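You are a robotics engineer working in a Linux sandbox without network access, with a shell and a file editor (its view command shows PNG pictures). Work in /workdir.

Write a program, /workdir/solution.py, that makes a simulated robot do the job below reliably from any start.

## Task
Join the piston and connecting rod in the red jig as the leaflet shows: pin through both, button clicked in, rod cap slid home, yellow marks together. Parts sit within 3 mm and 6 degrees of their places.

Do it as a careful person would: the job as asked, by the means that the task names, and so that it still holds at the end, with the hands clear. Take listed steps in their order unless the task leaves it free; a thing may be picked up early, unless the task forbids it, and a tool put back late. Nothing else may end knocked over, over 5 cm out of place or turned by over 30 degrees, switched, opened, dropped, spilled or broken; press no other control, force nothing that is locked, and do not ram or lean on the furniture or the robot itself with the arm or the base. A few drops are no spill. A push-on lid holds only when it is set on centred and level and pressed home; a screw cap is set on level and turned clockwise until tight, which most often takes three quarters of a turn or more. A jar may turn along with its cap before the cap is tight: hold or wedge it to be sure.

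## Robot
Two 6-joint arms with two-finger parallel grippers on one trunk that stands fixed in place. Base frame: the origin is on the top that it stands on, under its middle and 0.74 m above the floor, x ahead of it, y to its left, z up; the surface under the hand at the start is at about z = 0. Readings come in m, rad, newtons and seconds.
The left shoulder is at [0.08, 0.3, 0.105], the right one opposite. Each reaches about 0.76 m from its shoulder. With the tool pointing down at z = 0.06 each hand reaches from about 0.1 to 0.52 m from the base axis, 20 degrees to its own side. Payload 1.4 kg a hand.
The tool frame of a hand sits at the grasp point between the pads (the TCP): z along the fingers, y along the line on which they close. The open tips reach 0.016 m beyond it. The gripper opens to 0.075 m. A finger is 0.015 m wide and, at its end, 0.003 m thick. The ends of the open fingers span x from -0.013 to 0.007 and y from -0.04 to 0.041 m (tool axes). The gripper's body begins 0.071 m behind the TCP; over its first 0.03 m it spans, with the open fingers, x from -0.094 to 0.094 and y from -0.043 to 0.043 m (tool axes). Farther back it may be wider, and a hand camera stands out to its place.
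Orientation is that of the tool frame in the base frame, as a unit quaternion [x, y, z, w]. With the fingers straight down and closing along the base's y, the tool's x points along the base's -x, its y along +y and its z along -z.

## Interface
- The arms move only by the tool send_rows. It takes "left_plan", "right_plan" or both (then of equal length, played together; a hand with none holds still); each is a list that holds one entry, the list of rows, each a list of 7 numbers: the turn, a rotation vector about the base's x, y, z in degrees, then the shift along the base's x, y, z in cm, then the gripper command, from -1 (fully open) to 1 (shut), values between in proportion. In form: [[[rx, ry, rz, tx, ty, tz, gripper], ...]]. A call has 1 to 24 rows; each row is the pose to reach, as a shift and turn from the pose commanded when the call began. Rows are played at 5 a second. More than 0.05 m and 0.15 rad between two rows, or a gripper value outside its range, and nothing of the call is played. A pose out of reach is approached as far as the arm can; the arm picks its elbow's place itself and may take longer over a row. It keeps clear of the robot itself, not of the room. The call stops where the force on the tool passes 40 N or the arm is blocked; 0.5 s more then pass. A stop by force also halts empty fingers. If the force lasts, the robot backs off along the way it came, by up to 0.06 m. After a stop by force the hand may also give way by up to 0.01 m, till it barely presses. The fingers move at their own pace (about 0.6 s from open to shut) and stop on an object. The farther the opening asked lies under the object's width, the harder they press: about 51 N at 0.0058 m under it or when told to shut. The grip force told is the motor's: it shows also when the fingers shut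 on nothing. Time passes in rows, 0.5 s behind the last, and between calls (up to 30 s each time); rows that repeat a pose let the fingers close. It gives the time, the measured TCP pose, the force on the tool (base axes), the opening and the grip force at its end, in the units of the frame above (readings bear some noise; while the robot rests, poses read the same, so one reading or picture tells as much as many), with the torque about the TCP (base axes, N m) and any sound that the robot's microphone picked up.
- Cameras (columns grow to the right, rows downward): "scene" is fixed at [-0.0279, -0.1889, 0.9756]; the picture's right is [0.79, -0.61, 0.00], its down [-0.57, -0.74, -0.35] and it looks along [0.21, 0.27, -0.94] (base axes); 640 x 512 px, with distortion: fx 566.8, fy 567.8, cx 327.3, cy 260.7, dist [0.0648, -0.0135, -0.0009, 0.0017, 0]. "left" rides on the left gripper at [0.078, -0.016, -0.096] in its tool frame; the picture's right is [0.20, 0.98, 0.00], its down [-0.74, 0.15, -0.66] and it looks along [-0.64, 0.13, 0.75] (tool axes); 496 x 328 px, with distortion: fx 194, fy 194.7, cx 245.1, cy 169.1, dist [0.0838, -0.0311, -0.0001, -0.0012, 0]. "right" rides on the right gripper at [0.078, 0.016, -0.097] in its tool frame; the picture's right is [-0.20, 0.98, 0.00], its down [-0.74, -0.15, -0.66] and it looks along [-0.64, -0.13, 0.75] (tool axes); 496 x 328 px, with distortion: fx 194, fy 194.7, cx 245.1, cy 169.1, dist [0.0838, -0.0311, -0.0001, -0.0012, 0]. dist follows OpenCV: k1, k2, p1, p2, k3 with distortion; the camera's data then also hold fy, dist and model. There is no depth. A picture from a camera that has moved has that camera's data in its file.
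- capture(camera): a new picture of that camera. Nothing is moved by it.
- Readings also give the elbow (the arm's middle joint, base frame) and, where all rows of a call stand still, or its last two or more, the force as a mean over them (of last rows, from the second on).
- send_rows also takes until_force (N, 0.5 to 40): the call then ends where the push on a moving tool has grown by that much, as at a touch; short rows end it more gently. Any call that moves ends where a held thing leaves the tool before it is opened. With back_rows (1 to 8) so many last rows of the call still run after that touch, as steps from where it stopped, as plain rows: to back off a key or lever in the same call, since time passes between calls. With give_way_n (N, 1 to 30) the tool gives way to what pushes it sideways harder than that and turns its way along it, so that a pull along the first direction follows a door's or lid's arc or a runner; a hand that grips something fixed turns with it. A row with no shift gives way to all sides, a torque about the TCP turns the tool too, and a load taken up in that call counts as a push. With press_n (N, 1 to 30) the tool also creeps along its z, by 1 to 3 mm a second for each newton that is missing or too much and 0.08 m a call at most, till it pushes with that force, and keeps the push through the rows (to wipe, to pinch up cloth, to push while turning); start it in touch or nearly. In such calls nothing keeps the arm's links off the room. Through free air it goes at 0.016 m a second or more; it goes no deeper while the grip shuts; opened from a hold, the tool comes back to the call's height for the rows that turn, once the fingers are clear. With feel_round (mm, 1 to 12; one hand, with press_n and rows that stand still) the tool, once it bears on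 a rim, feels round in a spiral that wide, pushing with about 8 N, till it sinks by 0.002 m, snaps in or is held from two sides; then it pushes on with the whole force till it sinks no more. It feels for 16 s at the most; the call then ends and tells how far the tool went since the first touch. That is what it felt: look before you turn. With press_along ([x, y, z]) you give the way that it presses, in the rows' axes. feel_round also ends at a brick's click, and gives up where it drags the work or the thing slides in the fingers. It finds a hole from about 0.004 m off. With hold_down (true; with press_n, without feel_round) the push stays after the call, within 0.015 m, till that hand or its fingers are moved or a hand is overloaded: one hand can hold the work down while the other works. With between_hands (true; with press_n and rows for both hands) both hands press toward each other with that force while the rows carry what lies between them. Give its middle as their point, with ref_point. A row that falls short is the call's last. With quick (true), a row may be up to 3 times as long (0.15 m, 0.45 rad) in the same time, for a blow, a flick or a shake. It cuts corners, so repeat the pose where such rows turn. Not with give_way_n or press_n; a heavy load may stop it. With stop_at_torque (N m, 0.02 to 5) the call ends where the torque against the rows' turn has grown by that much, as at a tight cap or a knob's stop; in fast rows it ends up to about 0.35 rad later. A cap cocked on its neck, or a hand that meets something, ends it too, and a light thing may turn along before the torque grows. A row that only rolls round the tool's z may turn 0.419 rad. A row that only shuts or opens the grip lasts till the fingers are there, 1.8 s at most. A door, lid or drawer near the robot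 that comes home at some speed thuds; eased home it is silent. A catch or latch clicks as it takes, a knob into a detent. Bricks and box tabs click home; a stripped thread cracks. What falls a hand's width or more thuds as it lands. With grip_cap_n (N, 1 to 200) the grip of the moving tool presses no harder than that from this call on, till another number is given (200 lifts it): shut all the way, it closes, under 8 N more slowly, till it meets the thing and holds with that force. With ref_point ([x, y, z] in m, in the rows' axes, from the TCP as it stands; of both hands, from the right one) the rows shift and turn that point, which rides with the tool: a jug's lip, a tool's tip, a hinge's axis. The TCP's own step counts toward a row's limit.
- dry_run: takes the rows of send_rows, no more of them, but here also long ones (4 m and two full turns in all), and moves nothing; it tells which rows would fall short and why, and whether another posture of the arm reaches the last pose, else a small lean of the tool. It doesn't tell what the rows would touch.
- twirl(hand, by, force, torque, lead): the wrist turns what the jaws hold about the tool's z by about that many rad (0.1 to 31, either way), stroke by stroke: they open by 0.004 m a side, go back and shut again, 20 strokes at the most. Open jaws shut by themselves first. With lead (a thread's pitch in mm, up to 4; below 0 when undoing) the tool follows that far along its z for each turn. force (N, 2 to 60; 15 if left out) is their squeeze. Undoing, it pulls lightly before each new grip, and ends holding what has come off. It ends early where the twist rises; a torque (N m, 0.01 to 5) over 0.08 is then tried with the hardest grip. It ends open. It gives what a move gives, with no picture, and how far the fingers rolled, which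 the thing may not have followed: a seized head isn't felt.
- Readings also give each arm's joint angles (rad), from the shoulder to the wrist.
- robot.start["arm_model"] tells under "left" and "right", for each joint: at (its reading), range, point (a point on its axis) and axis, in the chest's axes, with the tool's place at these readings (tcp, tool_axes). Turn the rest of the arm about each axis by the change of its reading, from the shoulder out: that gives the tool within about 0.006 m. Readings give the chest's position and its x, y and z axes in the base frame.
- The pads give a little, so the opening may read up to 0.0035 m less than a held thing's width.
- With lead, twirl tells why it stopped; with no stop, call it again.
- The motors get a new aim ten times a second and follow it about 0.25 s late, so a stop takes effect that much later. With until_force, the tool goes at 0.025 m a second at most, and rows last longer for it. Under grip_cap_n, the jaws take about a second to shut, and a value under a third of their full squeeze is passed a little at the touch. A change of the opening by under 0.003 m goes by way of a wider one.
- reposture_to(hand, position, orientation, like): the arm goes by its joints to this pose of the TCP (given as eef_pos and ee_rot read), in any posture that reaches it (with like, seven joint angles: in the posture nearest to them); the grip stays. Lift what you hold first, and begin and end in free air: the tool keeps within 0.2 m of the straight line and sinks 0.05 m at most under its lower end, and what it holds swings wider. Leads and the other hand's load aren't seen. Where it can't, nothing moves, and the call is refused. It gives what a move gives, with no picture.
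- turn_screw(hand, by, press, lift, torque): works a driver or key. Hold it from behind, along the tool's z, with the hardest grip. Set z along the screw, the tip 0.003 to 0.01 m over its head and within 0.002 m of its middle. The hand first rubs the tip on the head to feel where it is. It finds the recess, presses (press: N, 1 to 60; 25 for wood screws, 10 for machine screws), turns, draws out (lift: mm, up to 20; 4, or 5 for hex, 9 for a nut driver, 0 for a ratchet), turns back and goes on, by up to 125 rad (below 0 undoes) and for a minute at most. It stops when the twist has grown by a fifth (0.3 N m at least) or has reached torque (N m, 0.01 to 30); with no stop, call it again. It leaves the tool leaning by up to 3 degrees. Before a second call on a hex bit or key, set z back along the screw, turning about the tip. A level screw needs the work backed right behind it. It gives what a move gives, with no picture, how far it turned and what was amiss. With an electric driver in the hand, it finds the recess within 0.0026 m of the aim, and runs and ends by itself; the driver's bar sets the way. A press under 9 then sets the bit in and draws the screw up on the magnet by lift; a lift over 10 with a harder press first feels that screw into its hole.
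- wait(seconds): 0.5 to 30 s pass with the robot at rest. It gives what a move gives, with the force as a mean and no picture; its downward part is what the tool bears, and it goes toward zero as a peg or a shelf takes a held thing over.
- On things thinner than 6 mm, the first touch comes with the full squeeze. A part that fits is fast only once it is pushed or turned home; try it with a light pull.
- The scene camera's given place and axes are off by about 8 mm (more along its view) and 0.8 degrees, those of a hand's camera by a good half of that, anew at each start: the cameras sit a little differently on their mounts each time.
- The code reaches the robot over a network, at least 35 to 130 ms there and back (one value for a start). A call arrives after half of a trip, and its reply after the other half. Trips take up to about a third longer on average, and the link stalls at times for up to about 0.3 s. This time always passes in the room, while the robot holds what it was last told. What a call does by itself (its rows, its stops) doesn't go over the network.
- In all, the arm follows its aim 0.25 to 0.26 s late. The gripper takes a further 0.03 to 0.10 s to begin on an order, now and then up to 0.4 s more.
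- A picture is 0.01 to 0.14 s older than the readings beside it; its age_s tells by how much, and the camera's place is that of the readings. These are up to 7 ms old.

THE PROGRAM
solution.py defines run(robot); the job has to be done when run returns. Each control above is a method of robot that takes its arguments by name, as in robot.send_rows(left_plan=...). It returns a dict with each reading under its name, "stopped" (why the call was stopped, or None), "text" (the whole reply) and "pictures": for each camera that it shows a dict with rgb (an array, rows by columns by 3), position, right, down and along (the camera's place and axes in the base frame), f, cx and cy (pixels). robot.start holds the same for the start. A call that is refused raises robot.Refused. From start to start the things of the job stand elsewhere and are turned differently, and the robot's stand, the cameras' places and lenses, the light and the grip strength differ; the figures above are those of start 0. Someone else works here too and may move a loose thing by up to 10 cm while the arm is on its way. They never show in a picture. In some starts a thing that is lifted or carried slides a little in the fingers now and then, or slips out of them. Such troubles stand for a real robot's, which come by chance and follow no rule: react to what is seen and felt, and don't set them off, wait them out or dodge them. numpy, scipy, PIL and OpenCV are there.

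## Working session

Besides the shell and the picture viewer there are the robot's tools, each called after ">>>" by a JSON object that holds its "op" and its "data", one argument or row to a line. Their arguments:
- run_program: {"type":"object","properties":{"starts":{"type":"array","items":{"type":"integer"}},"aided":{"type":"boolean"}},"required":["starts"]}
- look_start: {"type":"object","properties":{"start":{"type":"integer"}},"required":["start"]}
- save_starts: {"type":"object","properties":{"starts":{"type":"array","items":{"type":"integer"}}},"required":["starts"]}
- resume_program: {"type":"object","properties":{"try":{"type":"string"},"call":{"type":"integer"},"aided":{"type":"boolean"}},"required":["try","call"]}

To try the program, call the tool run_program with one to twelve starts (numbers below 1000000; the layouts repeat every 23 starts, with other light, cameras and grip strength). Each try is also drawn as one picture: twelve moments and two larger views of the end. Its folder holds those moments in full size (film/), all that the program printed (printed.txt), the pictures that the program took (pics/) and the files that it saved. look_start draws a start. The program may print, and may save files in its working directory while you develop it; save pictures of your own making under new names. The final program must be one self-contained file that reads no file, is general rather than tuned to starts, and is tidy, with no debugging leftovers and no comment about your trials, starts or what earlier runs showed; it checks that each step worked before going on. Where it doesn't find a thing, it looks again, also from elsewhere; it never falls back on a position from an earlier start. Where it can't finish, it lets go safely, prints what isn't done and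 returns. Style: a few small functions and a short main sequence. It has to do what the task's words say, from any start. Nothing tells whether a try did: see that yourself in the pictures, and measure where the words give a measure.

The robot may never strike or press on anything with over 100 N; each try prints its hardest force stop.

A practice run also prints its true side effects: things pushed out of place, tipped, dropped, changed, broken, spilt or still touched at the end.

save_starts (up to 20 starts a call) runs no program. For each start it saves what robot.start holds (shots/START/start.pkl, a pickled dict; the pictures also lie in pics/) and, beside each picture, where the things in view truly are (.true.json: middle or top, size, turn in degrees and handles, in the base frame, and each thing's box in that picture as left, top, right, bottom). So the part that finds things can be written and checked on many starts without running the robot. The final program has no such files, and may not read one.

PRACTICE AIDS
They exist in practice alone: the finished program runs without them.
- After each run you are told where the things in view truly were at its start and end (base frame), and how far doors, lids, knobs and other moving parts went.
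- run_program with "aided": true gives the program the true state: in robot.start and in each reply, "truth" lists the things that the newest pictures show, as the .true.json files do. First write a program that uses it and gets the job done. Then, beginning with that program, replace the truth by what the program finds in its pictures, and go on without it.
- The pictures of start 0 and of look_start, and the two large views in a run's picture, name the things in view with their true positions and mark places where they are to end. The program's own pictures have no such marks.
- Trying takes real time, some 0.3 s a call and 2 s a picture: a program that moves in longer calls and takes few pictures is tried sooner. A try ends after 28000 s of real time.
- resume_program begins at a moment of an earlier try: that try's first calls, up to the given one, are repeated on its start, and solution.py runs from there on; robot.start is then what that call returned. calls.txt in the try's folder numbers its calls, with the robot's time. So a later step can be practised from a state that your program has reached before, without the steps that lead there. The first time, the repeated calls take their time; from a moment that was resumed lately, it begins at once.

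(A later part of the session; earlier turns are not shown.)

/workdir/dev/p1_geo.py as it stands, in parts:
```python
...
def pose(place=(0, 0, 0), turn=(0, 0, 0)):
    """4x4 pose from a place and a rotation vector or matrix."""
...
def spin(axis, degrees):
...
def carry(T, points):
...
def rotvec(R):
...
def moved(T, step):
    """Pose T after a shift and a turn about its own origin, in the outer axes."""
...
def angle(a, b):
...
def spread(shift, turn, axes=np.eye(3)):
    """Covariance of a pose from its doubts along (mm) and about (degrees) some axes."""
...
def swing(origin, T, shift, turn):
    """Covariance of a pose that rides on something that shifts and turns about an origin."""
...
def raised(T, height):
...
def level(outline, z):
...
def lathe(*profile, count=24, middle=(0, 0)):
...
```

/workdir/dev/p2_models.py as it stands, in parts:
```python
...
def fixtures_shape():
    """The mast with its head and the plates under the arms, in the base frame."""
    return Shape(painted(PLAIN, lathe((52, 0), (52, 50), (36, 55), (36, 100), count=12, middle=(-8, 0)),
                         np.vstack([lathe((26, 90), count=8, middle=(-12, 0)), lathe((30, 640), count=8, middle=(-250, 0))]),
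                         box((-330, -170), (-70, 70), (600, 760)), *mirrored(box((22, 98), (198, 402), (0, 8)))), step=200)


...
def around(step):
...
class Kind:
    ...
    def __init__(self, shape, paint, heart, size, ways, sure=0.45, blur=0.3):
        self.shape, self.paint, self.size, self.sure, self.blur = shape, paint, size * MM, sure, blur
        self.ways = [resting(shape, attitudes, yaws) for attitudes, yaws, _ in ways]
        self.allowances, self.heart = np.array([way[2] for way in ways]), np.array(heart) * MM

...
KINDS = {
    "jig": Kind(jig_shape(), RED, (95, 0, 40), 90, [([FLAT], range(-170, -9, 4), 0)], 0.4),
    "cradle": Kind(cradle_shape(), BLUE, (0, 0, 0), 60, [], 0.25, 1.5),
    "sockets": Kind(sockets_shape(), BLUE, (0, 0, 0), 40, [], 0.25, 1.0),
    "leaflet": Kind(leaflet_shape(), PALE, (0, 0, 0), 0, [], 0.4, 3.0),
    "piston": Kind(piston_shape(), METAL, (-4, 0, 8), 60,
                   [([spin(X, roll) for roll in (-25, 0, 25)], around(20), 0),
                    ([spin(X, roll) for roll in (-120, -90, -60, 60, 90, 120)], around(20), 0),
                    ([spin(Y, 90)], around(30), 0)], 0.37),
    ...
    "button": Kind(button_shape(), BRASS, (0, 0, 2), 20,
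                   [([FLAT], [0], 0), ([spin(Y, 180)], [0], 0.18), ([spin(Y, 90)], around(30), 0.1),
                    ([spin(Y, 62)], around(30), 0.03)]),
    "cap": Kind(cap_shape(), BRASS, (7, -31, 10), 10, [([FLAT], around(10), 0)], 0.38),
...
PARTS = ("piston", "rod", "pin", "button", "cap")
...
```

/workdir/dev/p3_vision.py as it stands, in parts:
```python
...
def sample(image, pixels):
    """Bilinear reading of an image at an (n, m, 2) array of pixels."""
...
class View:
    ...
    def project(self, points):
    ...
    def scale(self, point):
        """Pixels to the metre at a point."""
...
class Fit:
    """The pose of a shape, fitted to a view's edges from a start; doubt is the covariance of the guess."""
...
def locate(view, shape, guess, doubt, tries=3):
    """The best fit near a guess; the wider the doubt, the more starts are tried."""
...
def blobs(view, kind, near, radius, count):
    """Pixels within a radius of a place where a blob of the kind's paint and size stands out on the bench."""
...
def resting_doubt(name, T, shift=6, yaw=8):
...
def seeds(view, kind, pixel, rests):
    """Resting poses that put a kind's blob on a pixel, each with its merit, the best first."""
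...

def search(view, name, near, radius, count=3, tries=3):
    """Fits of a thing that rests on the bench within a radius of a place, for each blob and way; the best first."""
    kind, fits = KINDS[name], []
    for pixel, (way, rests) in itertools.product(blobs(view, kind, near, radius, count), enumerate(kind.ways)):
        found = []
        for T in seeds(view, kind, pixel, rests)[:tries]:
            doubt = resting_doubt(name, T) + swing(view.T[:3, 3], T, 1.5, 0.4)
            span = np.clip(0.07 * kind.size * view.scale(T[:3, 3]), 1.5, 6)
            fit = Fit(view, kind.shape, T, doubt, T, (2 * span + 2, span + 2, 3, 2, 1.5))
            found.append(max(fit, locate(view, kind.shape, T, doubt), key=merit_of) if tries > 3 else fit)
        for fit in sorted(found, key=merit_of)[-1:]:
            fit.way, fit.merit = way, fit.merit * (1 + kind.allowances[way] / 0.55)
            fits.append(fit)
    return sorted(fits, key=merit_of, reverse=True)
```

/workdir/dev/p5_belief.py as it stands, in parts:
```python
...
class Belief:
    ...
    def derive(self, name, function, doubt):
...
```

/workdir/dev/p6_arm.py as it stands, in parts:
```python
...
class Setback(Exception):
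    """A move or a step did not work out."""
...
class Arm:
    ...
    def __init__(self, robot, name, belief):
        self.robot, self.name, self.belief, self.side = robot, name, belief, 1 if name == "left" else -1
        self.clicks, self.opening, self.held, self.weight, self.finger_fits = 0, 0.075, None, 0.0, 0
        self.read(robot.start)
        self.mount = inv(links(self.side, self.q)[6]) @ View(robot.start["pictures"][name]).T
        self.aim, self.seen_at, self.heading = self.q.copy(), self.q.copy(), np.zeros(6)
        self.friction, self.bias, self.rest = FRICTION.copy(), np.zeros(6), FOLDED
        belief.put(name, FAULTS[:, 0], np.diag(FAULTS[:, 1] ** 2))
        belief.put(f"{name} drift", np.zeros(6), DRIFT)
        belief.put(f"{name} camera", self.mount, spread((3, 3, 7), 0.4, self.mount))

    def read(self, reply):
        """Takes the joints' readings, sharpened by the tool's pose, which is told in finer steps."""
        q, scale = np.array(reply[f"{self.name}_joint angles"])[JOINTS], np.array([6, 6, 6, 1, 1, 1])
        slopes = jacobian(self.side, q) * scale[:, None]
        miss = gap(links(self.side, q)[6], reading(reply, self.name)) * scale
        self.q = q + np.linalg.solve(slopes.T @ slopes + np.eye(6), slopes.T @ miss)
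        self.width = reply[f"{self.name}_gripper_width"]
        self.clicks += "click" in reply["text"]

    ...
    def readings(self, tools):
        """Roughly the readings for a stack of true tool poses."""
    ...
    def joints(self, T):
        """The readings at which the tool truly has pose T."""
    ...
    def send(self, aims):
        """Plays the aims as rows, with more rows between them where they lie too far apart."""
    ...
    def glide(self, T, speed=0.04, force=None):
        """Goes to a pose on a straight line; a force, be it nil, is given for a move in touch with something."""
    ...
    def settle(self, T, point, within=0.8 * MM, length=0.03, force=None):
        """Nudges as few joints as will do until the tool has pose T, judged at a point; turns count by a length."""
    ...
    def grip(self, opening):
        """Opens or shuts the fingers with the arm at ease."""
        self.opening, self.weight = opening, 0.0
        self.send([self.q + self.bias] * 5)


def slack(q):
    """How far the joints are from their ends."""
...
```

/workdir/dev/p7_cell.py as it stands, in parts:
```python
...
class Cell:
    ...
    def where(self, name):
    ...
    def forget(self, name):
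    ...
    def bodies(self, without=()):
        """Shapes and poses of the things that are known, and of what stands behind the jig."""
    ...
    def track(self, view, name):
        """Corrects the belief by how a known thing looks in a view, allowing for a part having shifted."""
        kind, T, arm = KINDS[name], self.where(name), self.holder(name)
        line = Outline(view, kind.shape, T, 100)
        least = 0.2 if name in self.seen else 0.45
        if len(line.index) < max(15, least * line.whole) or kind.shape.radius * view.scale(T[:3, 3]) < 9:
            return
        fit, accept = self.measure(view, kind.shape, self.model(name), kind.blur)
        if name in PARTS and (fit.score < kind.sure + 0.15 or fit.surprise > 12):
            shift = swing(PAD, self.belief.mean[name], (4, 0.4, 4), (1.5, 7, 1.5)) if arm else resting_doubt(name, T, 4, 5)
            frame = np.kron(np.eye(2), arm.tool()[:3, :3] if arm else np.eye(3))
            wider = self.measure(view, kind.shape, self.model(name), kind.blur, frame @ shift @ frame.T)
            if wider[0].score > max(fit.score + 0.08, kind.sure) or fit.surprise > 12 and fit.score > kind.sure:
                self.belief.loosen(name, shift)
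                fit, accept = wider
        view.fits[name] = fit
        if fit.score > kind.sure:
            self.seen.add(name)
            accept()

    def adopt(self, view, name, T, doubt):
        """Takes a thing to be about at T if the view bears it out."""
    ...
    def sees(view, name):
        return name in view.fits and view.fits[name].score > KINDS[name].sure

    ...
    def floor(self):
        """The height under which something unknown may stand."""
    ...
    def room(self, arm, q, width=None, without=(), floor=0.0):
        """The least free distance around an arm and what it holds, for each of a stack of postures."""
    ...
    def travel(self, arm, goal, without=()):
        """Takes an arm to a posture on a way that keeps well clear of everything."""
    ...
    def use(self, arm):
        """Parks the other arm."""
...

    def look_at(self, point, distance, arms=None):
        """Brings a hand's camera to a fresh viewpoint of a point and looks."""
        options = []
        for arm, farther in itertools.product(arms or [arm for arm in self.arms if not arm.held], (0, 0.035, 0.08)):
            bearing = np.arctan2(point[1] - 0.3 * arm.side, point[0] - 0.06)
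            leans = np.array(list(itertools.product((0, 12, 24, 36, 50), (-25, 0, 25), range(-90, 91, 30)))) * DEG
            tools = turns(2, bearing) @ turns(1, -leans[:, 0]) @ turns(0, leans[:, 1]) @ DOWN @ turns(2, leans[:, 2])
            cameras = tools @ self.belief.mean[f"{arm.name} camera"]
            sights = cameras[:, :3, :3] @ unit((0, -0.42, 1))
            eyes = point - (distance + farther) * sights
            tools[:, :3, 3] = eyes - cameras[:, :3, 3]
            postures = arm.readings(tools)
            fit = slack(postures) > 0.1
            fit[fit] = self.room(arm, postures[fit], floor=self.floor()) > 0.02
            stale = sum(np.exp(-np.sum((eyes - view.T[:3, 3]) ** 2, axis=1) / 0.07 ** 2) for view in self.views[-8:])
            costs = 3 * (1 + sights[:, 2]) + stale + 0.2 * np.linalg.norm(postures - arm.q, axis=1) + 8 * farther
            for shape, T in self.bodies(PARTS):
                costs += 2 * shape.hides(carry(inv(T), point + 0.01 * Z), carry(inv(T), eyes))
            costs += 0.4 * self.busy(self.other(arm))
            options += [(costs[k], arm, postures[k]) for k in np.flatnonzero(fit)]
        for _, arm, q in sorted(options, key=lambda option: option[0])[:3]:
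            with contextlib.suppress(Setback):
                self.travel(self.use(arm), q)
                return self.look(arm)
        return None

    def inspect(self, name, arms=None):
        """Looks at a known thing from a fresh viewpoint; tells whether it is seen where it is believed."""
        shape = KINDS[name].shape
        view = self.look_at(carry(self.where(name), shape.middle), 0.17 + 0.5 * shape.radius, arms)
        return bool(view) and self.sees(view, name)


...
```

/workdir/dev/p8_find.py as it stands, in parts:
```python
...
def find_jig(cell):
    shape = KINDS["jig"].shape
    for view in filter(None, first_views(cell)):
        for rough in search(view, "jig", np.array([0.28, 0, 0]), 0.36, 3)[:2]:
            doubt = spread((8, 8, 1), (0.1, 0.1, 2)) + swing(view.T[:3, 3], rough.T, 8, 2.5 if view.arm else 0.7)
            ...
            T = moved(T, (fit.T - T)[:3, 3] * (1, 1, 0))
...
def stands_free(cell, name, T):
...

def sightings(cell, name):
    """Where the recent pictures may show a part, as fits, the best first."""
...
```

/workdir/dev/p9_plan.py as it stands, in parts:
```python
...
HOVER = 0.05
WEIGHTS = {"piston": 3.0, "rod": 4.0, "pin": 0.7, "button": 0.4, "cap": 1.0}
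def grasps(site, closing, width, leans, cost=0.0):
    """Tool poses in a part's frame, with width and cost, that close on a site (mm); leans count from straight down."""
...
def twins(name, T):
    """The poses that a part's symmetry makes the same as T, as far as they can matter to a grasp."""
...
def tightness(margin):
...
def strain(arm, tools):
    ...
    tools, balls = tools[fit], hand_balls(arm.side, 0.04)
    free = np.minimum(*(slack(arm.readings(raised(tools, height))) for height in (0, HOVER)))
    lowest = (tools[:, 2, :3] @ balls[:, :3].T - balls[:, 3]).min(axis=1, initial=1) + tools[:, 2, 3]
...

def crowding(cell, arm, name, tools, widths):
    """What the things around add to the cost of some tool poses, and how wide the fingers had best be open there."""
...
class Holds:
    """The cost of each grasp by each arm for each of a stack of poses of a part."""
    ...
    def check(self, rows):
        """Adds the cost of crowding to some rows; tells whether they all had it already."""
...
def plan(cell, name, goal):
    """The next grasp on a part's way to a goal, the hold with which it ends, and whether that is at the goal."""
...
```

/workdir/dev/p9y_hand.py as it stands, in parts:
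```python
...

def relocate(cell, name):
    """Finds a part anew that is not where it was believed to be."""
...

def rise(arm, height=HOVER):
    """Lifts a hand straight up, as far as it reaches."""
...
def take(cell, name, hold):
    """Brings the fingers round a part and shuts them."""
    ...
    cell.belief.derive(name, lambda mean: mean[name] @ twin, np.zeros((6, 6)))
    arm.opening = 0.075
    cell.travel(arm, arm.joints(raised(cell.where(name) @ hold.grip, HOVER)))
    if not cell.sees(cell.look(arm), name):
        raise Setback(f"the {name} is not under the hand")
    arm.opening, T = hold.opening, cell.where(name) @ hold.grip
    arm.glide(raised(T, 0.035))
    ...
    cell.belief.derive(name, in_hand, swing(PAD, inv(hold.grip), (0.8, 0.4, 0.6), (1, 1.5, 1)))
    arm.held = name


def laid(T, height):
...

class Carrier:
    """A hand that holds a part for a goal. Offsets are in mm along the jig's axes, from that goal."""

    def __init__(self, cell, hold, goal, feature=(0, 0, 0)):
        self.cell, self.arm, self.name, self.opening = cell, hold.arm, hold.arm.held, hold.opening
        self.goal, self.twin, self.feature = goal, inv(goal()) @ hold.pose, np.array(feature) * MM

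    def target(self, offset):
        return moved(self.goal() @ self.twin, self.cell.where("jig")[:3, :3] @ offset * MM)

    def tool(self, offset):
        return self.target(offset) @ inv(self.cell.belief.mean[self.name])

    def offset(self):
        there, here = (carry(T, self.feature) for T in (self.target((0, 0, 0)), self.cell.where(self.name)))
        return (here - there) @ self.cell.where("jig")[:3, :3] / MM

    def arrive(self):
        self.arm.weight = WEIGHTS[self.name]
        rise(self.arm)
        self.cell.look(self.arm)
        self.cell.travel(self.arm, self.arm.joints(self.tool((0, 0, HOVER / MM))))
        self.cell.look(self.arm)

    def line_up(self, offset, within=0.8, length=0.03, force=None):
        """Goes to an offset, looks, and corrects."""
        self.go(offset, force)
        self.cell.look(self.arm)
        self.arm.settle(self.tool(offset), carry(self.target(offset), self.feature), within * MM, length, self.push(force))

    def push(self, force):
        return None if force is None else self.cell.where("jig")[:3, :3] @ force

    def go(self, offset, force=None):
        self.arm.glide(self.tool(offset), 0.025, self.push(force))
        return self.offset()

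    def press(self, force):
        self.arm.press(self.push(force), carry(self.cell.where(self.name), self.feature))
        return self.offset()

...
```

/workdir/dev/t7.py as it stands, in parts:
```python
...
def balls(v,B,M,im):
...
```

View /workdir/v/a.png

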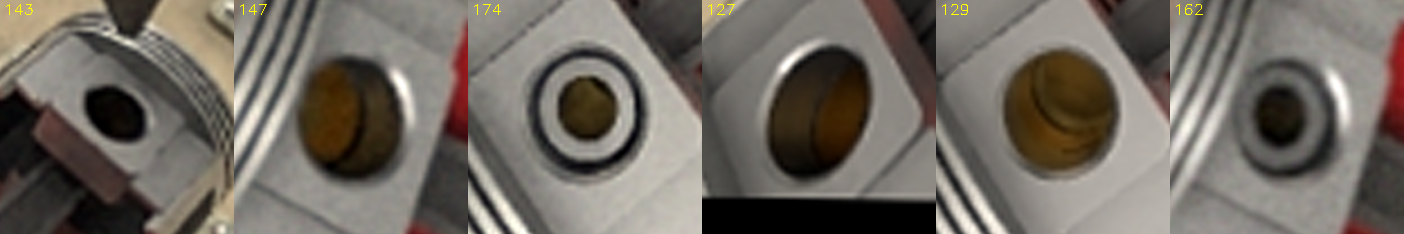

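```bash
cd /workdir/dev; export OMP_NUM_THREADS=1; cat > ed.py <<'EOF'
def sub(f,a,b):
    f='/workdir/dev/'+f; s=open(f).read(); assert s.count(a)==1,(f,a,s.count(a)); open(f,'w').write(s.replace(a,b))
def cut(f,a,b,new):
    "replaces from a up to (not including) b; b None = end"
    f='/workdir/dev/'+f; s=open(f).read(); assert s.count(a)==1,(f,a,s.count(a)); i=s.index(a); j=len(s) if b is None else s.index(b,i+1); open(f,'w').write(s[:i]+new+s[j:])
EOF
python - <<'EOF'
from ed import *
sub('p2_models.py','([spin(X, roll) for roll in (-120, -90, -60, 60, 90, 120)], around(20), 0)','([spin(X, roll) for roll in (-105, -65, 65, 105)], around(24), 0)')
sub('p2_models.py','np.vstack([lathe((26, 90), count=8, middle=(-12, 0)), lathe((30, 640), count=8, middle=(-250, 0))]),',
 'np.vstack([lathe((26, 90), count=8, middle=(-12, 0)), lathe((46, 190), count=8, middle=(-55, 0)),\n                                    lathe((46, 640), count=8, middle=(-250, 0))]),')
cut('p3_vision.py','def search(',None,'''def search(view, name, pixels, thorough=False):
    """Fits of a thing that rests on the bench with its blob at some pixels, one for each way to rest; the best first."""
    kind, fits = KINDS[name], []
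    for pixel, (way, rests) in itertools.product(pixels, enumerate(kind.ways)):
        found = []
        for T in seeds(view, kind, pixel, rests)[:5 if thorough or len(kind.ways) == 1 else 3]:
            doubt = resting_doubt(name, T) + swing(view.T[:3, 3], T, 1.5, 0.4)
            span = np.clip(0.07 * kind.size * view.scale(T[:3, 3]), 1.5, 6)
            found.append(Fit(view, kind.shape, T, doubt, T, (2 * span + 2, span + 2, 3, 2, 1.5)))
            found += [locate(view, kind.shape, T, doubt, 2)] if thorough else []
        for fit in sorted(found, key=merit_of)[-1:]:
            fit.way, fit.merit = way, fit.merit * kind.allowances[way]
            fits.append(fit)
    return sorted(fits, key=merit_of, reverse=True)
''')
sub('p2_models.py','np.array([way[2] for way in ways])','[1 + way[2] for way in ways]')
sub('p2_models.py','''[0], 0.18), ([spin(Y, 90)], around(30), 0.1),
                    ([spin(Y, 62)], around(30), 0.03)]''','''[0], 0.36), ([spin(Y, 90)], around(30), 0.2),
                    ([spin(Y, 62)], around(30), 0.05)]''')
# arm
sub('p6_arm.py','self.clicks, self.opening, self.held, self.weight, self.finger_fits = 0, 0.075, None, 0.0, 0',
 'self.opening, self.held, self.hold, self.weight = 0.075, None, None, 0.0\n        self.snapped, self.finger_fits, self.tried = False, 0, []')
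sub('p6_arm.py','self.clicks += "click" in reply["text"]','self.snapped |= "snap" in str(reply.get("heard"))')
sub('p6_arm.py','''        self.send([self.q + self.bias] * 5)''','''        self.send([self.q + self.bias] * 5)''')
# cell
sub('p7_cell.py','''            if wider[0].score > max(fit.score + 0.08, kind.sure) or fit.surprise > 12 and fit.score > kind.sure:
''','''            if wider[0].score > max(fit.score + 0.08 * (fit.surprise < 12) - 0.02, kind.sure + 0.05):
''')
sub('p7_cell.py','''        if fit.score > kind.sure:
            self.seen.add(name)''','''        if self.sees(view, name):
            self.seen.add(name)''')
sub('p7_cell.py','return name in view.fits and view.fits[name].score > KINDS[name].sure',
 'fit = view.fits.get(name)\n        return bool(fit) and fit.score - 0.005 * fit.surprise * (name in PARTS) > KINDS[name].sure')
sub('p7_cell.py','''def look_at(self, point, distance, arms=None):
        """Brings a hand's camera to a fresh viewpoint of a point and looks."""''','''def look_at(self, point, distance, arms=None, slant=0):
        """Brings a hand's camera to a fresh viewpoint of a point, slanted by about so many degrees, and looks."""''')
sub('p7_cell.py','costs = 3 * (1 + sights[:, 2]) + stale + 0.2 * np.linalg.norm(postures - arm.q, axis=1) + 8 * farther',
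 'costs = 3 * np.abs(np.cos(slant * DEG) + sights[:, 2]) + stale + 8 * farther\n            costs += 0.2 * np.linalg.norm(postures - arm.q, axis=1)')
sub('p7_cell.py','''    def inspect(self, name, arms=None):
        """Looks at a known thing from a fresh viewpoint; tells whether it is seen where it is believed."""
        shape = KINDS[name].shape
        view = self.look_at(carry(self.where(name), shape.middle), 0.17 + 0.5 * shape.radius, arms)
        return bool(view) and self.sees(view, name)
''','''    def close_up(self, name, T, slant=0):
        shape = KINDS[name].shape
        return self.look_at(carry(T, shape.middle), 0.17 + 0.5 * shape.radius, slant=slant)

    def inspect(self, name, slant=0):
        """Looks at a known thing from a fresh viewpoint; tells whether it is seen where it is believed."""
        view = self.close_up(name, self.where(name), slant)
        return bool(view) and self.sees(view, name)
''')
sub('p8_find.py','search(view, "jig", np.array([0.28, 0, 0]), 0.36, 3)[:2]','search(view, "jig", blobs(view, KINDS["jig"], 0.28 * X, 0.36, 3))[:2]')
cut('p8_find.py','def sightings(',None,'''def sightings(cell, name, tried):
    """Where the recent pictures may show a part, other than at the places tried; the likeliest first."""
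    kind, fits = KINDS[name], []
    for view in cell.views[::-1]:
        if name not in view.finds:
            view.screens = cell.bodies() + view.fingers
            view.finds[name] = search(view, name, blobs(view, kind, carry(cell.where("jig"), (0.07, 0, 0)), 0.6, 4))
        fits += [fit for fit in view.finds[name] if fit.merit > kind.sure - 0.15 and stands_free(cell, name, fit.T)
                 and all(np.linalg.norm(fit.T[:3, 3] - place) > 0.03 for place in tried)]
        if any(fit.merit > kind.sure + 0.15 for fit in fits):
            break
    places = np.array([fit.T[:3, 3] for fit in fits])

    def support(fit):
        return fit.merit + 0.02 * min(np.sum(np.linalg.norm(places - fit.T[:3, 3], axis=1) < 0.02), 8)
    return sorted(fits, key=support, reverse=True)


def confirm(cell, name, T):
    """Looks closely for a part on the bench about at T, from as many sides as it takes to tell how it rests."""
    kind, views, rivals = KINDS[name], [], []

    def merit(rival, view):
        doubt = resting_doubt(name, rival.T, 2, 3) + swing(view.T[:3, 3], rival.T, 1.5, 0.4)
        return locate(view, kind.shape, rival.T, doubt, 2).merit * kind.allowances[rival.way]

    for slant in (0, 40, 30, 20):
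        view = cell.close_up(name, T, slant)
        if not view:
            break
        views.append(view)
        pixels = [view.project(kind.spot(T)), *blobs(view, kind, carry(T, kind.shape.middle), 0.05 + kind.shape.radius, 2)]
        rivals = rivals[:3] + [fit for fit in search(view, name, pixels, True) if stands_free(cell, name, fit.T)][:5]
        if not rivals:
            break
        merits = np.array([[merit(rival, view) for view in views] for rival in rivals])
        order = np.argsort(-merits.mean(axis=1))
        rivals, merits = [rivals[k] for k in order], merits[order]
        T = rivals[0].T
        if merits[0].max() < kind.sure - 0.15 + 0.05 * len(views):
            break
        lead = min([(merits[0] - row).sum() for row, rival in zip(merits, rivals) if rival.way != rivals[0].way], default=1)
        if np.sum(merits[0] > kind.sure) > 1 and (lead > 0.12 or len(views) > 3):
            if cell.adopt(view, name, T, resting_doubt(name, T, 4, 4)):
                return True
    return False


def find(cell, name):
    """Finds a part in the recent pictures, or else in new ones from all over the bench."""
    spots = [(x, y, 0) for x in (0.3, -0.25, 0.1, 0.45, -0.07) for y in (0.11, -0.11)]
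    for _ in range(2):
        tried = []
        for looked, spot in enumerate(spots):
            while fits := sightings(cell, name, tried):
                if fits[0].merit < KINDS[name].sure and len(tried) > 2 + looked // 2:
                    break
                tried.append(fits[0].T[:3, 3])
                if confirm(cell, name, fits[0].T):
                    return
            cell.look_at(carry(cell.where("jig"), spot), 0.26)
    raise Setback(f"the {name} is nowhere to be seen")


def overlook(cell):
    """Looks with the scene camera while both arms are out of the way."""
    for arm in cell.arms:
        cell.use(arm)
    cell.look()


def relocate(cell, name):
    """Finds a part anew that is not quite where it was believed to be."""
    T = cell.where(name)
    cell.forget(name)
    cell.views = []
    if carry(T, KINDS[name].shape.points)[:, 2].min() > 8 * MM:
        for slant in (10, 35):
            view = cell.close_up(name, T, slant)
            fit = view and locate(view, KINDS[name].shape, T, spread(7, 10), 20)
            if fit and fit.score > KINDS[name].sure + 0.05 and cell.adopt(view, name, fit.T, spread(3, 4)):
                if cell.inspect(name, 25):
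                    return
                cell.forget(name)
    if not confirm(cell, name, moved(T, -Z * carry(T, KINDS[name].shape.points)[:, 2].min())):
        overlook(cell)
        find(cell, name)


def verify(cell, name):
    """Makes sure by a fresh look where a part is."""
    if name not in cell.known:
        cell.views = []
        overlook(cell)
        find(cell, name)
    elif not (cell.inspect(name) or cell.inspect(name, 30)):
        relocate(cell, name)
''')
# plan
cut('p9_plan.py','    free = np.minimum(*(slack(','def crowding(','''    postures = arm.readings(tools)
    free = np.minimum(slack(postures), slack(arm.readings(raised(tools, HOVER))))
    lowest = (tools[:, 2, :3] @ balls[:, :3].T - balls[:, 3]).min(axis=1, initial=1) + tools[:, 2, 3]
    lean = np.arccos(-tools[:, 2, 2].clip(-1, 1)) / (35 * DEG)
    stretch = np.maximum(np.linalg.norm(tools[:, :2, 3] - (0.06, 0.3 * arm.side), axis=1) - 0.38, 0) / 0.08
    again = sum(1.5 * np.exp(-np.sum((postures - q) ** 2, axis=1) / 0.3 ** 2) for q in arm.tried)
    costs[fit] = np.where((free > 0.1) & (lowest > 0), 0.5 * (lean ** 2 + lean ** 4 + stretch ** 2) + again
                          + tightness(lowest + 3 * MM) + (np.maximum(0.3 - free, 0) / 0.15) ** 2, np.inf)
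    return costs


''')
# hand
cut('p9y_hand.py','def relocate(','def rise(','')
sub('p9y_hand.py','''    arm.opening = 0.075
    cell.travel(arm, arm.joints(raised(cell.where(name) @ hold.grip, HOVER)))
    if not cell.sees(cell.look(arm), name):
''','''    arm.opening = 0.075
    arm.tried.append(arm.readings(hold.pose @ hold.grip))
    cell.travel(arm, arm.joints(raised(cell.where(name) @ hold.grip, HOVER)))
    if not cell.sees(cell.look(arm), name) and not (len(arm.tried) > 1 and name in cell.seen and steady(cell, name)):
'''.replace(' and not (len(arm.tried) > 1 and name in cell.seen and steady(cell, name))',''))
sub('p9y_hand.py','    arm.held = name\n','    arm.held, arm.hold = name, hold\n')
cut('p9y_hand.py','class Carrier:',None,'''class Carrier:
    """A hand that brings a part, or else its fingertips, to a goal. Offsets are in mm along the jig's axes."""

    def __init__(self, cell, hold, goal, feature=(0, 0, 0)):
        self.cell, self.arm, self.name, self.hold = cell, hold.arm, hold.arm.held, hold
        self.goal, self.twin, self.feature = goal, inv(goal()) @ hold.pose, np.array(feature) * MM

    def in_hand(self):
        return self.cell.belief.mean[self.name] if self.name else inv(self.hold.grip)

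    def target(self, offset):
        return moved(self.goal() @ self.twin, self.cell.where("jig")[:3, :3] @ offset * MM)

    def tool(self, offset):
        return self.target(offset) @ inv(self.in_hand())

    def point(self):
        return carry(self.arm.tool() @ self.in_hand(), self.feature)

    def offset(self):
        return (self.point() - carry(self.target((0, 0, 0)), self.feature)) @ self.cell.where("jig")[:3, :3] / MM

    def look(self):
        """Tells whether the part is seen in the fingers."""
        return self.cell.sees(self.cell.look(self.arm), self.name)

    def arrive(self):
        """Lifts the part and carries it over the goal."""
        self.arm.weight = WEIGHTS[self.name]
        rise(self.arm)
        seen = self.look()
        self.cell.travel(self.arm, self.arm.joints(self.tool((0, 0, HOVER / MM))))
        return self.look() or seen

    def line_up(self, offset, within=0.8, length=0.03, force=None):
        """Goes to an offset, looks, and corrects."""
        self.go(offset, force)
        self.look()
        self.arm.settle(self.tool(offset), carry(self.target(offset), self.feature), within * MM, length, self.push(force))

    def push(self, force):
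        return None if force is None else self.cell.where("jig")[:3, :3] @ force

    def go(self, offset, force=None):
        self.arm.glide(self.tool(offset), 0.025, self.push(force))
        return self.offset()

    def press(self, force):
        self.arm.press(self.push(force), self.point())
        return self.offset()

    def let_go(self, flat=None):
        """Opens the fingers and lifts the hand; the part is taken to lie flat at a height if one is given."""
        model = self.cell.model(self.name)
        self.cell.belief.derive(self.name, lambda mean: model(mean) if flat is None else laid(model(mean), flat),
                                spread((1, 1, 0.5), (0.7, 0.7, 1)))
        self.arm.held = None
        self.arm.grip(self.hold.opening)
        rise(self.arm)
        self.arm.opening = 0.075


def set_down(cell, hold):
    """Puts the part in a hand down on the bench, and looks how it came to rest."""
    hand = Carrier(cell, hold, lambda: hold.pose)
    hand.arrive()
    hand.go((0, 0, 6))
    hand.go((0, 0, -2), (0, 0, -1))
    hand.let_go()
    relocate(cell, hand.name)


def fetch(cell, name, goal, feature=(0, 0, 0)):
    """Brings a part over its goal, by way of the bench if no single grasp will do."""
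    verify(cell, name)
    for _ in range(5):
        start, end, direct = plan(cell, name, goal())
        take(cell, name, start)
        if direct:
            hand = Carrier(cell, end, goal, feature)
            if not hand.arrive():
                raise Setback(f"the {name} does not sit in the fingers as it should")
            return hand
        set_down(cell, end)
    raise Setback(f"the {name} cannot be brought into a good grasp")


def take_to_slide(cell, name, goal):
    """Grasps a part where it lies on the jig in a way that also suits the end of its slide."""
    holds = Holds(cell, name, np.array([cell.where(name), goal()]))
    holds.check((0, 1))
    costs = holds.costs.sum(axis=0)
    if not np.isfinite(costs.min()):
        raise Setback(f"no way to slide the {name}")
    take(cell, name, holds.hold(0, costs.argmin()))
    return Carrier(cell, holds.hold(1, costs.argmin()), goal)


def fingertips_on(cell, name, top, opening):
    """Sets the fingertips on a part that stands in the bore, so many mm above its middle."""
    def goal():
        return pose(cell.where(name)[:3, 3] + top * MM * Z)

    holds = Holds(cell, name, twins("button", goal()), [*grasps((0, 0, 5), Y, 0, range(-30, 31, 10))])
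    holds.check(range(len(holds.poses)))
    if not np.isfinite(holds.costs.min()):
        raise Setback(f"no way to press on the {name}")
    hand = Carrier(cell, holds.hold(*np.unravel_index(holds.costs.argmin(), holds.costs.shape)), goal)
    arm = cell.use(hand.arm)
    arm.tried.append(arm.readings(hand.tool((0, 0, 0))))
    cell.travel(arm, arm.joints(hand.tool((0, 0, HOVER / MM))))
    hand.look()
    arm.opening = opening
    hand.line_up((0, 0, 9), 1.2)
    hand.go((0, 0, -2), (0, 0, -1))
    return hand


def free_hands(cell):
    """After a setback: lets go of what lies on something, puts back what is in the air, and lifts the hands."""
    for arm in cell.arms:
        name, hold = arm.held, arm.hold
        if name:
            arm.send([arm.aim] * 3)
        if name and arm.width < 0.4 * hold.width:
            print(f"To report: the {name} slipped from the fingers and was dropped.")
            cell.belief.derive(name, cell.model(name), spread(10, 10))
            arm.held, arm.weight = None, 0.0
            rise(arm)
            relocate(cell, name)
        elif name and arm.weight:
            set_down(cell, hold)
        elif name:
            Carrier(cell, hold, lambda: hold.pose).let_go()
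        elif cell.room(arm, arm.q, floor=cell.floor()) < 0.015:
            rise(arm)
        arm.opening = 0.075
''')
EOF
cat > p9z_job.py <<'EOF'


# ---------------------------------------------------------------- the job

# In mm: the height of the parts' middle plane on the jig, the seated piston's place along the jig,
# the rod from its eye to its split face, and the seated button above the middle of the bore.
LEVEL, SEAT, ROD_LENGTH, BUTTON_SEAT = 51.0, -27.3, 139.1, 29.4


def on_jig(cell, x):
    return cell.where("jig") @ pose((x * MM, 0, LEVEL * MM))


def bore(cell, z=0):
    return pose(cell.where("piston")[:3, 3] + z * MM * Z, cell.where("jig")[:3, :3])


def along_rod(cell, x):
    return laid(cell.where("rod") @ pose((x * MM, 0, 0)), cell.where("rod")[2, 3])


def lies_at(cell, name, goal, shift, turn):
    """Whether a part is known to lie within so many mm and degrees of a goal, along and about its axes."""
    if name not in cell.known:
        return False
    T = inv(goal) @ cell.where(name)
    tilt = min(angle(twin[:3, 2], Z) for twin in twins(name, T)) if name in ("pin", "button") else rotvec(T[:3, :3]) / DEG
    return np.all(np.abs(T[:3, 3]) < np.array(shift) * MM) and np.all(np.abs(tilt) < turn)


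def piston_seated(cell):
    return lies_at(cell, "piston", on_jig(cell, SEAT), (3, 2, 2.5), (3.5, 4, 4))


def rod_laid(cell):
    return lies_at(cell, "rod", on_jig(cell, 0), (45, 8, 2.5), (4, 2, 5))


def rod_home(cell):
    return rod_laid(cell) and lies_at(cell, "rod", bore(cell), (2, 1.3, 2.5), 4)


def pin_entered(cell):
    return "piston" in cell.known and lies_at(cell, "pin", bore(cell), (4, 4, 46), 10)


def pin_home(cell):
    return pin_entered(cell) and lies_at(cell, "pin", bore(cell), 4, 10)


def button_entered(cell):
    return pin_home(cell) and lies_at(cell, "button", bore(cell, BUTTON_SEAT + 1), (2.2, 2.2, 3.5), 14)


def button_home(cell):
    return button_entered(cell) and any(arm.snapped for arm in cell.arms)


def cap_laid(cell):
    return rod_laid(cell) and lies_at(cell, "cap", along_rod(cell, ROD_LENGTH + 25), (32, 6, 2.5), (4, 7, 10))


def cap_home(cell):
    return rod_laid(cell) and lies_at(cell, "cap", along_rod(cell, ROD_LENGTH), (1.6, 2, 2.5), 6)


def seat_piston(cell):
    hand = fetch(cell, "piston", lambda: on_jig(cell, SEAT + 1.8))
    hand.line_up((0, 0, 32), 1.2)
    hand.line_up((0, 0, 7))
    hand.go((0, 0, -3), (0, 0, -3))
    hand.go((-7, 0, -2), (-1, 0, -3))
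    hand.look()
    hand.let_go(LEVEL * MM)
    verify(cell, "piston")
    cell.inspect("piston", 35)


def lay(cell, name, goal, feature):
    hand = fetch(cell, name, goal, feature)
    hand.line_up((0, 0, 14), 1.2)
    hand.go((0, 0, -2), (0, 0, -1 - WEIGHTS[name] / 2))
    hand.let_go(LEVEL * MM)
    verify(cell, name)


def lay_rod(cell):
    lay(cell, "rod", lambda: on_jig(cell, 20), (130, 0, 0))


def slide_rod(cell):
    hand, drag = take_to_slide(cell, "rod", lambda: bore(cell)), np.array([-2.5, 0, 0])
    if hand.offset()[0] > 25:
        hand.line_up((33, 0, 0), 1, 0.06, drag)
    for _ in range(3):
        hand.line_up((12, 0, 0), 0.8, 0.06, drag * np.sign(hand.offset()[0] - 12))
        hand.go((-5, 0, 0), drag)
        hand.look()
        if np.all(np.abs(hand.offset()[:2]) < (2, 0.9)):
            break
    if hand.offset()[0] > 15:
        hand.go((45, 0, 0), -drag)
    hand.let_go(LEVEL * MM)
    verify(cell, "rod")
    verify(cell, "piston")


def look_for_pin(cell):
    """Sees whether the pin stands out of the bore, or else shows its bright end in it."""
    cell.forget("pin")
    for slant in (20, 0, 0):
        view = cell.look_at(bore(cell, 28)[:3, 3], 0.17, slant=slant)
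        if not view or not cell.sees(view, "piston"):
            continue
        fit = max((locate(view, KINDS["pin"].shape, bore(cell, z), spread((1, 1, 4), 2)) for z in range(10, 46, 7)), key=merit_of)
        if fit.score > 0.55 and cell.adopt(view, "pin", fit.T, spread(1.5, 2)):
            return
        end, boss = (view.project(carry(bore(cell, z), level(arc(radius), 0) * MM))[None] for radius, z in ((6.7, 23), (13.5, 28)))
        if np.median(sample(view.colour, end)[..., 2]) > 0.55 * np.median(sample(view.colour, boss)[..., 2]):
            cell.belief.derive("pin", lambda mean: mean["piston"], spread(0.1, 0.1))
            cell.known.append("pin")
            return


def insert(hand, above, depth):
    """Pecks at the bore with a part until it goes down to within a depth of its goal."""
    for x, y in ((0, 0), (0, 0), (1.5, 0), (-1.5, 0), (0, 1.5), (0, -1.5)):
        hand.line_up((x, y, above))
        if hand.go((x, y, -3), (0, 0, -1))[2] < depth:
            return
    raise Setback(f"the {hand.name} does not enter the bore")


def insert_pin(cell):
    hand = fetch(cell, "pin", lambda: bore(cell, 30), (0, 0, -24))
    insert(hand, 28, 15)
    if hand.offset()[2] > 2:
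        hand.press((0, 0, -6))
    hand.let_go()
    look_for_pin(cell)


def push_pin(cell):
    hand = fingertips_on(cell, "pin", 24, 9 * MM)
    hand.go((0, 0, (bore(cell, 1)[2, 3] - cell.where("pin")[2, 3]) / MM), (0, 0, -4))
    hand.press((0, 0, -12))
    rise(hand.arm)
    hand.arm.opening = 0.075
    look_for_pin(cell)


def click(hand, forces):
    for arm in hand.cell.arms:
        arm.snapped = arm.snapped and arm is hand.arm
    for force in forces:
        if not hand.arm.snapped:
            hand.press((0, 0, -force))


def insert_button(cell):
    for arm in cell.arms:
        arm.snapped = False
    hand = fetch(cell, "button", lambda: bore(cell, BUTTON_SEAT + 0.6), (0, 0, -7.5))
    insert(hand, 10, 3.5)
    click(hand, (6, 12))
    hand.let_go()
    verify(cell, "button")


def push_button(cell):
    hand = fingertips_on(cell, "button", 7.3, 0)
    click(hand, (8, 16, 28))
    rise(hand.arm)
    hand.arm.opening = 0.075
    verify(cell, "button")


def lay_cap(cell):
    lay(cell, "cap", lambda: along_rod(cell, ROD_LENGTH + 43), (0, 0, 0))


def slide_cap(cell):
    hand = take_to_slide(cell, "cap", lambda: along_rod(cell, ROD_LENGTH))
    if hand.offset()[0] > 27:
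        hand.line_up((37, 0, 2.5), 0.7)
        hand.go((35, 0, -0.5), (0, 0, -0.5))
        for side in (0, 1, -1, 1.5, -1.5):
            if hand.go((23, 4 * side, 0), (-1.5, 1.5 * side, -0.5))[0] < 28:
                break
    if hand.offset()[0] < 28:
        hand.go((-3, 0, 0), (-2, 0, 0))
        hand.press((-8, 0, -1))
        hand.look()
        if hand.offset()[0] > 1:
            hand.press((-14, 0, -1))
    else:
        hand.go((42, 0, 0), (1, 0, 0))
    hand.let_go(LEVEL * MM)
    verify(cell, "cap")


def next_step(cell):
    """The step that the parts call for as they lie now, or None when the job is done."""
    if not pin_home(cell):
        rod_inside = "piston" in cell.known and lies_at(cell, "rod", bore(cell), (30, 20, 5), 10)
        if not (piston_seated(cell) or rod_inside):
            return seat_piston
        if not (rod_laid(cell) or rod_inside):
            return lay_rod
        if not rod_home(cell):
            return slide_rod
        return push_pin if pin_entered(cell) else insert_pin
    if not button_home(cell):
        return push_button if button_entered(cell) else insert_button
    if not cap_home(cell):
        return slide_cap if cap_laid(cell) else lay_cap
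    return None


def attempt(cell, step):
    """Does a step; after a setback, frees the hands for the next."""
    for action in (step, free_hands, free_hands, free_hands):
        try:
            return action(cell)
        except (Setback, cell.robot.Refused) as trouble:
            print(f"Setback: {trouble}.")


def assemble(cell):
    overlook(cell)
    for name in ("rod", "piston", "cap", "button", "pin"):
        attempt(cell, lambda cell: find(cell, name))
    tries = collections.Counter()
    while (step := next_step(cell)) and tries[step] < 7:
        tries[step] += 1
        attempt(cell, step)
        if next_step(cell) is not step:
            for arm in cell.arms:
                arm.tried = []


def retire(cell):
    for arm in cell.arms:
        cell.use(arm)


def run(robot):
    cell = Cell(robot)
    attempt(cell, survey)
    if "jig" in cell.known:
        assemble(cell)
        attempt(cell, retire)
    for text, done in (("piston in the cradle", piston_seated), ("pin through piston and rod", pin_home),
                       ("button clicked in", button_home), ("cap slid home", cap_home)):
        print(f"{text}: {'done' if 'jig' in cell.known and done(cell) else 'NOT done'}")
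EOF
grep -n "find_parts" *.py | grep -v "^t1"; cat /workdir/runs/017_start3/notes.txt | grep -v "^look" | cut -c1-260 | head -60
```

```text
CHECKPOINT found call 64
take piston left lean 10 open 62
  width 43.7 in hand [-0.371  0.    -0.953  0.    -5.113  0.   ]
  arrive() c78: piston [-27.9  -2.3 104.1] [-0.1 -0.4  0. ]  F[-0.1  1.   0.1] w43.7
  go((0, 0, 32), None) c79: piston [-26.8  -2.1  85.6] [-0.  -0.5  0. ]  F[ 1.  -0.1  1.4] w43.7
  line_up((0, 0, 32), 1.2) c83: piston [-27.6  -0.3  83. ] [ 0.1  0.3 -0.4]  F[-2.3  1.8 -2.7] w43.7
  go((0, 0, 7), None) c84: piston [-27.7   0.3  56.9] [ 0.   0.2 -0.1]  F[-0.7 -1.7  1.2] w43.7
  line_up((0, 0, 7),) c85: piston [-27.4  -0.   56.9] [ 0.1  0.2 -0.1]  F[-0.7 -1.7  1.2] w43.7
  go((0, 0, -3), (0, 0, -3)) c86: piston [-27.5  -0.5  51.4] [ 0.   0.1 -0.1]  F[ 1.7 -1.8 11.7] w43.7
  go((-7, 0, -2), (-1, 0, -3)) c87: piston [-29.2   0.3  51.6] [ 0.3 -0.9 -0. ]  F[ 2.3 -7.   4.7] w43.7
  let_go(0.0504,) c90: piston [-28.8  -0.2  51.1] [ 0.2  0.1 -0.1]  F[ 0.5  1.  -4.2] w61.7
inspect piston c92: piston [-27.3  -0.2  51.3] [ 0.2  0.1 -0.2]  [('piston', [0.255, 0.089, 0.052], -90.0, 0), ('connec', [0.385, 0.109, 0.01], 78.0, 0), ('gudgeo', [0.305, -0.389, 0.024], -126.0, 0), ('rod ca', [0.114, -0.124, 0.01], -121.0, 0), ('pin bu', [0
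inspect piston c95: piston [-27.   -0.2  51.3] [ 0.4  0.1 -0.1]  [('piston', [0.255, 0.089, 0.052], -90.0, 0), ('connec', [0.385, 0.109, 0.01], 78.0, 0), ('gudgeo', [0.305, -0.389, 0.024], -126.0, 0), ('rod ca', [0.114, -0.124, 0.01], -121.0, 0), ('pin bu', [0
CHECKPOINT piston call 95
take rod left lean 10 open 40
  width 22.1 in hand [1.467 0.    0.232 0.    6.15  0.   ]
  arrive() c108: piston [-27.   -0.4  51.4] [ 0.   0.1 -0.2] rod [ 19.6  -0.8 102.5] [0.4 0.3 0.6]  F[ 0.3  0.8 -0.6] w22.1
  go((0, 0, 12), None) c109: piston [-27.   -0.4  51.4] [ 0.   0.1 -0.2] rod [18.4  0.4 62.7] [ 0.   0.4 -0.2]  F[ 1.  -1.4  0.1] w22.1
  line_up((0, 0, 12), 1.2) c110: piston [-27.   -0.4  51.4] [ 0.   0.1 -0.2] rod [19.1  0.6 63.1] [ 0.3  0.5 -0.2]  F[ 1.  -1.4  0.1] w22.1
  go((0, 0, -2), (0, 0, -3)) c111: piston [-27.   -0.4  51.4] [ 0.   0.1 -0.2] rod [19.1 -0.5 51.4] [ 0.1  0.4 -0.3]  F[ 0.9 -0.9  7. ] w22.1
  let_go(0.0504,) c113: piston [-27.   -0.4  51.4] [ 0.   0.1 -0.2] rod [19.1 -0.5 51.1] [ 0.2  0.1 -0.3]  F[-5.2  8.9 -4.6] w34.1
inspect rod c115: piston [-27.   -0.4  51.4] [ 0.   0.1 -0.2] rod [19.8  0.1 51.3] [ 0.2 -0.2 -0.2]  [('piston', [0.255, 0.089, 0.052], -90.0, 0), ('connec', [0.255, -0.04, 0.052], -90.0, 0), ('gudgeo', [0.305, -0.389, 0.024], -126.0, 0), ('rod ca', [0.114, -0
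CHECKPOINT rodlaid call 115
take rod right lean 10 open 34
  width 21.6 in hand [ 0.107  0.    -0.002  0.    -6.399  0.   ]
  go((30, 0, 0), (0, 0, -2)) c126: piston [-27.   -0.3  51.4] [ 0.   0.1 -0.2] rod [15.   1.9 47.6] [-0.1 -1.8 -0.7]  F[-3.5 -9.2  0.1] w21.6
  line_up((30, 0, 0), 1, 0.06, (0, 0, -2)) c131: piston [-27.   -0.3  51.4] [ 0.   0.1 -0.2] rod [ 9.   2.3 49.4] [ 0.2 -0.9 -0.7]  F[-0.6 -0.6  3.6] w21.6
  go((12, 0, 0), (0, 0, -2)) c132: piston [-27.   -0.3  51.4] [ 0.   0.1 -0.2] rod [-7.3  0.9 48.7] [-0.2 -1.5 -0.3]  F[-3.6 -9.3 -0.6] w21.6
  line_up((12, 0, 0), 1, 0.06, (0, 0, -2)) c137: piston [-27.   -0.3  51.4] [ 0.   0.1 -0.2] rod [-7.1  1.2 48.7] [-0.1 -1.3 -0.5]  F[-0.7 -4.5  2.5] w21.6
  go((-6, 0, 0), (-2, 0, -2)) c138: piston [-27.   -0.3  51.4] [ 0.   0.1 -0.2] rod [-27.4   1.1  49.8] [-0.  -0.8 -0.1]  F[ -3.8 -10.5  -0.6] w21.6
in c139: piston [-27.   -0.3  51.4] [ 0.   0.1 -0.2] rod [-27.2  -0.   49.8] [-0.1 -0.7 -0.1] 
  let_go(0.0504,) c141: piston [-27.   -0.3  51.4] [ 0.   0.1 -0.2] rod [-27.2  -0.   51.2] [ 0.2  0.1 -0.1]  F[-1.5 -0.4 -4.1] w33.6
inspect rod c143: piston [-27.1  -0.2  51.4] [ 0.   0.  -0.2] rod [-26.5  -0.3  51.2] [-0.   0.2  0.2]  [('piston', [0.255, 0.09, 0.052], -90.0, 0), ('connec', [0.255, 0.008, 0.051], -90.0, 0), ('gudgeo', [0.305, -0.389, 0.024], -126.0, 0), ('rod ca', [0.114, 
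inspect piston c147: piston [-27.2  -0.2  51.4] [ 0.   0.  -0.2] rod [-26.5  -0.   51.2] [0.1 0.2 0.1]  [('piston', [0.255, 0.09, 0.052], -90.0, 0), ('connec', [0.255, 0.008, 0.051], -90.0, 0), ('gudgeo', [0.305, -0.389, 0.024], -126.0, 0), ('rod ca', [0.114, 
CHECKPOINT rod call 147
take pin right lean 19 open 37
  width 17.8 in hand [ 1.006  0.    -0.337  0.     1.745  0.   ]
  arrive() c161: piston [-27.2  -0.3  51.4] [ 0.   0.  -0.1] rod [-26.5  -0.1  51.2] [0.1 0.2 0.1] pin [-25.5   1.5 135.5] [  1.   -0.  159.7]  F[-4.7 -9.4 -6.3] w17.8
  go((0, 0, 26), None) c162: piston [-27.2  -0.3  51.4] [ 0.   0.  -0.1] rod [-26.5  -0.1  51.2] [0.1 0.2 0.1] pin [-27.3   0.2 103.3] [ -0.9   0.1 160. ]  F[4.5 8.1 3. ] w17.8
  line_up((0, 0, 26),) c167: piston [-27.2  -0.3  51.4] [ 0.   0.1 -0.1] rod [-26.5  -0.1  51.2] [0.1 0.2 0.1] pin [-26.9   1.3 107.1] [ -0.1   0.5 159.4]  F[3.9 7.4 0.9] w17.8
  go((0, 0, -3), (0, 0, -1)) c168: piston [-27.2  -0.3  51.4] [ 0.   0.1 -0.1] rod [-26.5  -0.1  51.2] [0.1 0.2 0.1] pin [-25.8   0.2  82.2] [  0.3  -0.3 159.8]  F[3.8 8.7 3.9] w17.8
  let_go() c171: piston [-27.2  -0.3  51.4] [-0.   0.1 -0.1] rod [-26.5  -0.1  51.2] [0.1 0.2 0.1] pin [-25.6  -0.5  82.6] [  0.3  -0.3 159.8]  F[-4.6 -9.7 -6.2] w36.7
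inspect piston c174: piston [-27.4  -0.2  51.4] [-0.   0.  -0.1] rod [-26.5  -0.   51.2] [0.2 0.1 0.1]  [('piston', [0.255, 0.09, 0.052], -90.0, 0), ('connec', [0.255, 0.007, 0.051], -90.0, 0), ('gudgeo', [0.255, 0.086, 0.051], -82.0, 0), ('rod ca', [0.114, -0
CHECKPOINT pin call 174
take button right lean 20 open 41
  width 21.4 in hand [-0.918  0.     0.809  0.    -2.894  0.   ]
  arrive() c186: piston [-27.4  -0.2  51.4] [-0.   0.  -0.1] rod [-26.5  -0.1  51.3] [0.1 0.1 0.1] button [-26.7  -0.8 133.6] [0.7 0.6 0.3]  F[-5.1 -9.4 -5.8] w21.4
  go((0, 0, 9), None) c187: piston [-27.4  -0.2  51.4] [-0.   0.  -0.1] rod [-26.5  -0.1  51.3] [0.1 0.1 0.1] button [-27.7  -1.1  90.1] [0.  0.1 0. ]  F[0.  1.8 2.3] w21.4
  line_up((0, 0, 9),) c190: piston [-27.4  -0.2  51.4] [-0.   0.  -0.1] rod [-26.5  -0.1  51.3] [0.1 0.1 0.1] button [-27.9  -0.3  91. ] [ 0.1  0.2 -0.3]  F[0.7 1.2 0.2] w21.4
  go((0, 0, -1), (0, 0, -1)) c191: piston [-27.4  -0.2  51.4] [-0.   0.  -0.1] rod [-26.5  -0.1  51.3] [0.1 0.1 0.1] button [-27.6  -0.7  81.9] [ 0.1 -0.1 -0. ]  F[0.1 0.6 4.3] w21.4
  press((0, 0, -6),) c194: piston [-27.4  -0.2  51.4] [-0.1  0.  -0.1] rod [-26.5  -0.1  51.3] [0.1 0.1 0.1] button [-27.7  -0.   82.6] [ 0.3  0.  -0. ]  F[0.8 2.2 1.4] w21.4
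  press((0, 0, -12),) c196: piston [-27.4  -0.2  51.4] [-0.1  0.  -0.1] rod [-26.5  -0.1  51.3] [0.1 0.1 0.1] button [-27.    0.8  82.6] [ 0.2 -0.  -0.1]  F[-2.7 -3.6 -1.2] w21.4
  press((0, 0, -20),) c198: piston [-27.4  -0.2  51.4] [-0.1  0.  -0.1] rod [-26.5  -0.1  51.3] [0.1 0.1 0.1] button [-27.2   0.6  82.5] [ 0.3 -0.1 -0.2]  F[1.6 2.7 2.8] w21.4
  press((0, 0, -28),) c200: piston [-27.4  -0.2  51.4] [-0.1  0.  -0.1] rod [-26.5  -0.1  51.3] [0.1 0.1 0.1] button [-27.    0.4  82. ] [ 0.3 -0.2 -0.2]  F[-2.4 -3.9  1.1] w21.4
  let_go() c203: piston [-27.4  -0.2  51.4] [-0.1  0.  -0.1] rod [-26.5  -0.1  51.3] [0.1 0.1 0.1] button [-26.8  -0.6  82.2] [ 0.3 -0.2 -0.2]  F[-5.7 -9.5 -6. ] w41.3
inspect button c206: piston [-27.4  -0.2  51.4] [-0.1 -0.  -0.1] rod [-26.5  -0.1  51.2] [0.1 0.1 0.1] button [-26.4  -0.4  82.4] [ 0.3 -0.2 -0.2]  [('piston', [0.255, 0.09, 0.052], -90.0, 0), ('connec', [0.255, 0.007, 0.051], -90.0, 0), ('gudgeo', [0.254, 0.0
inspect button c208: piston [-27.5  -0.2  51.4] [-0.1 -0.  -0.1] rod [-26.4  -0.2  51.3] [0.  0.1 0.1] button [-26.5  -0.4  82.5] [ 0.3 -0.1 -0.2]  [('piston', [0.255, 0.09, 0.052], -90.0, 0), ('connec', [0.255, 0.007, 0.051], -90.0, 0), ('gudgeo', [0.254, 0.0
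CHECKPOINT button call 208
take cap right lean 0 open 29
  width 11.5 in hand [-1.212  0.     2.663  0.    -7.039  0.   ]
```

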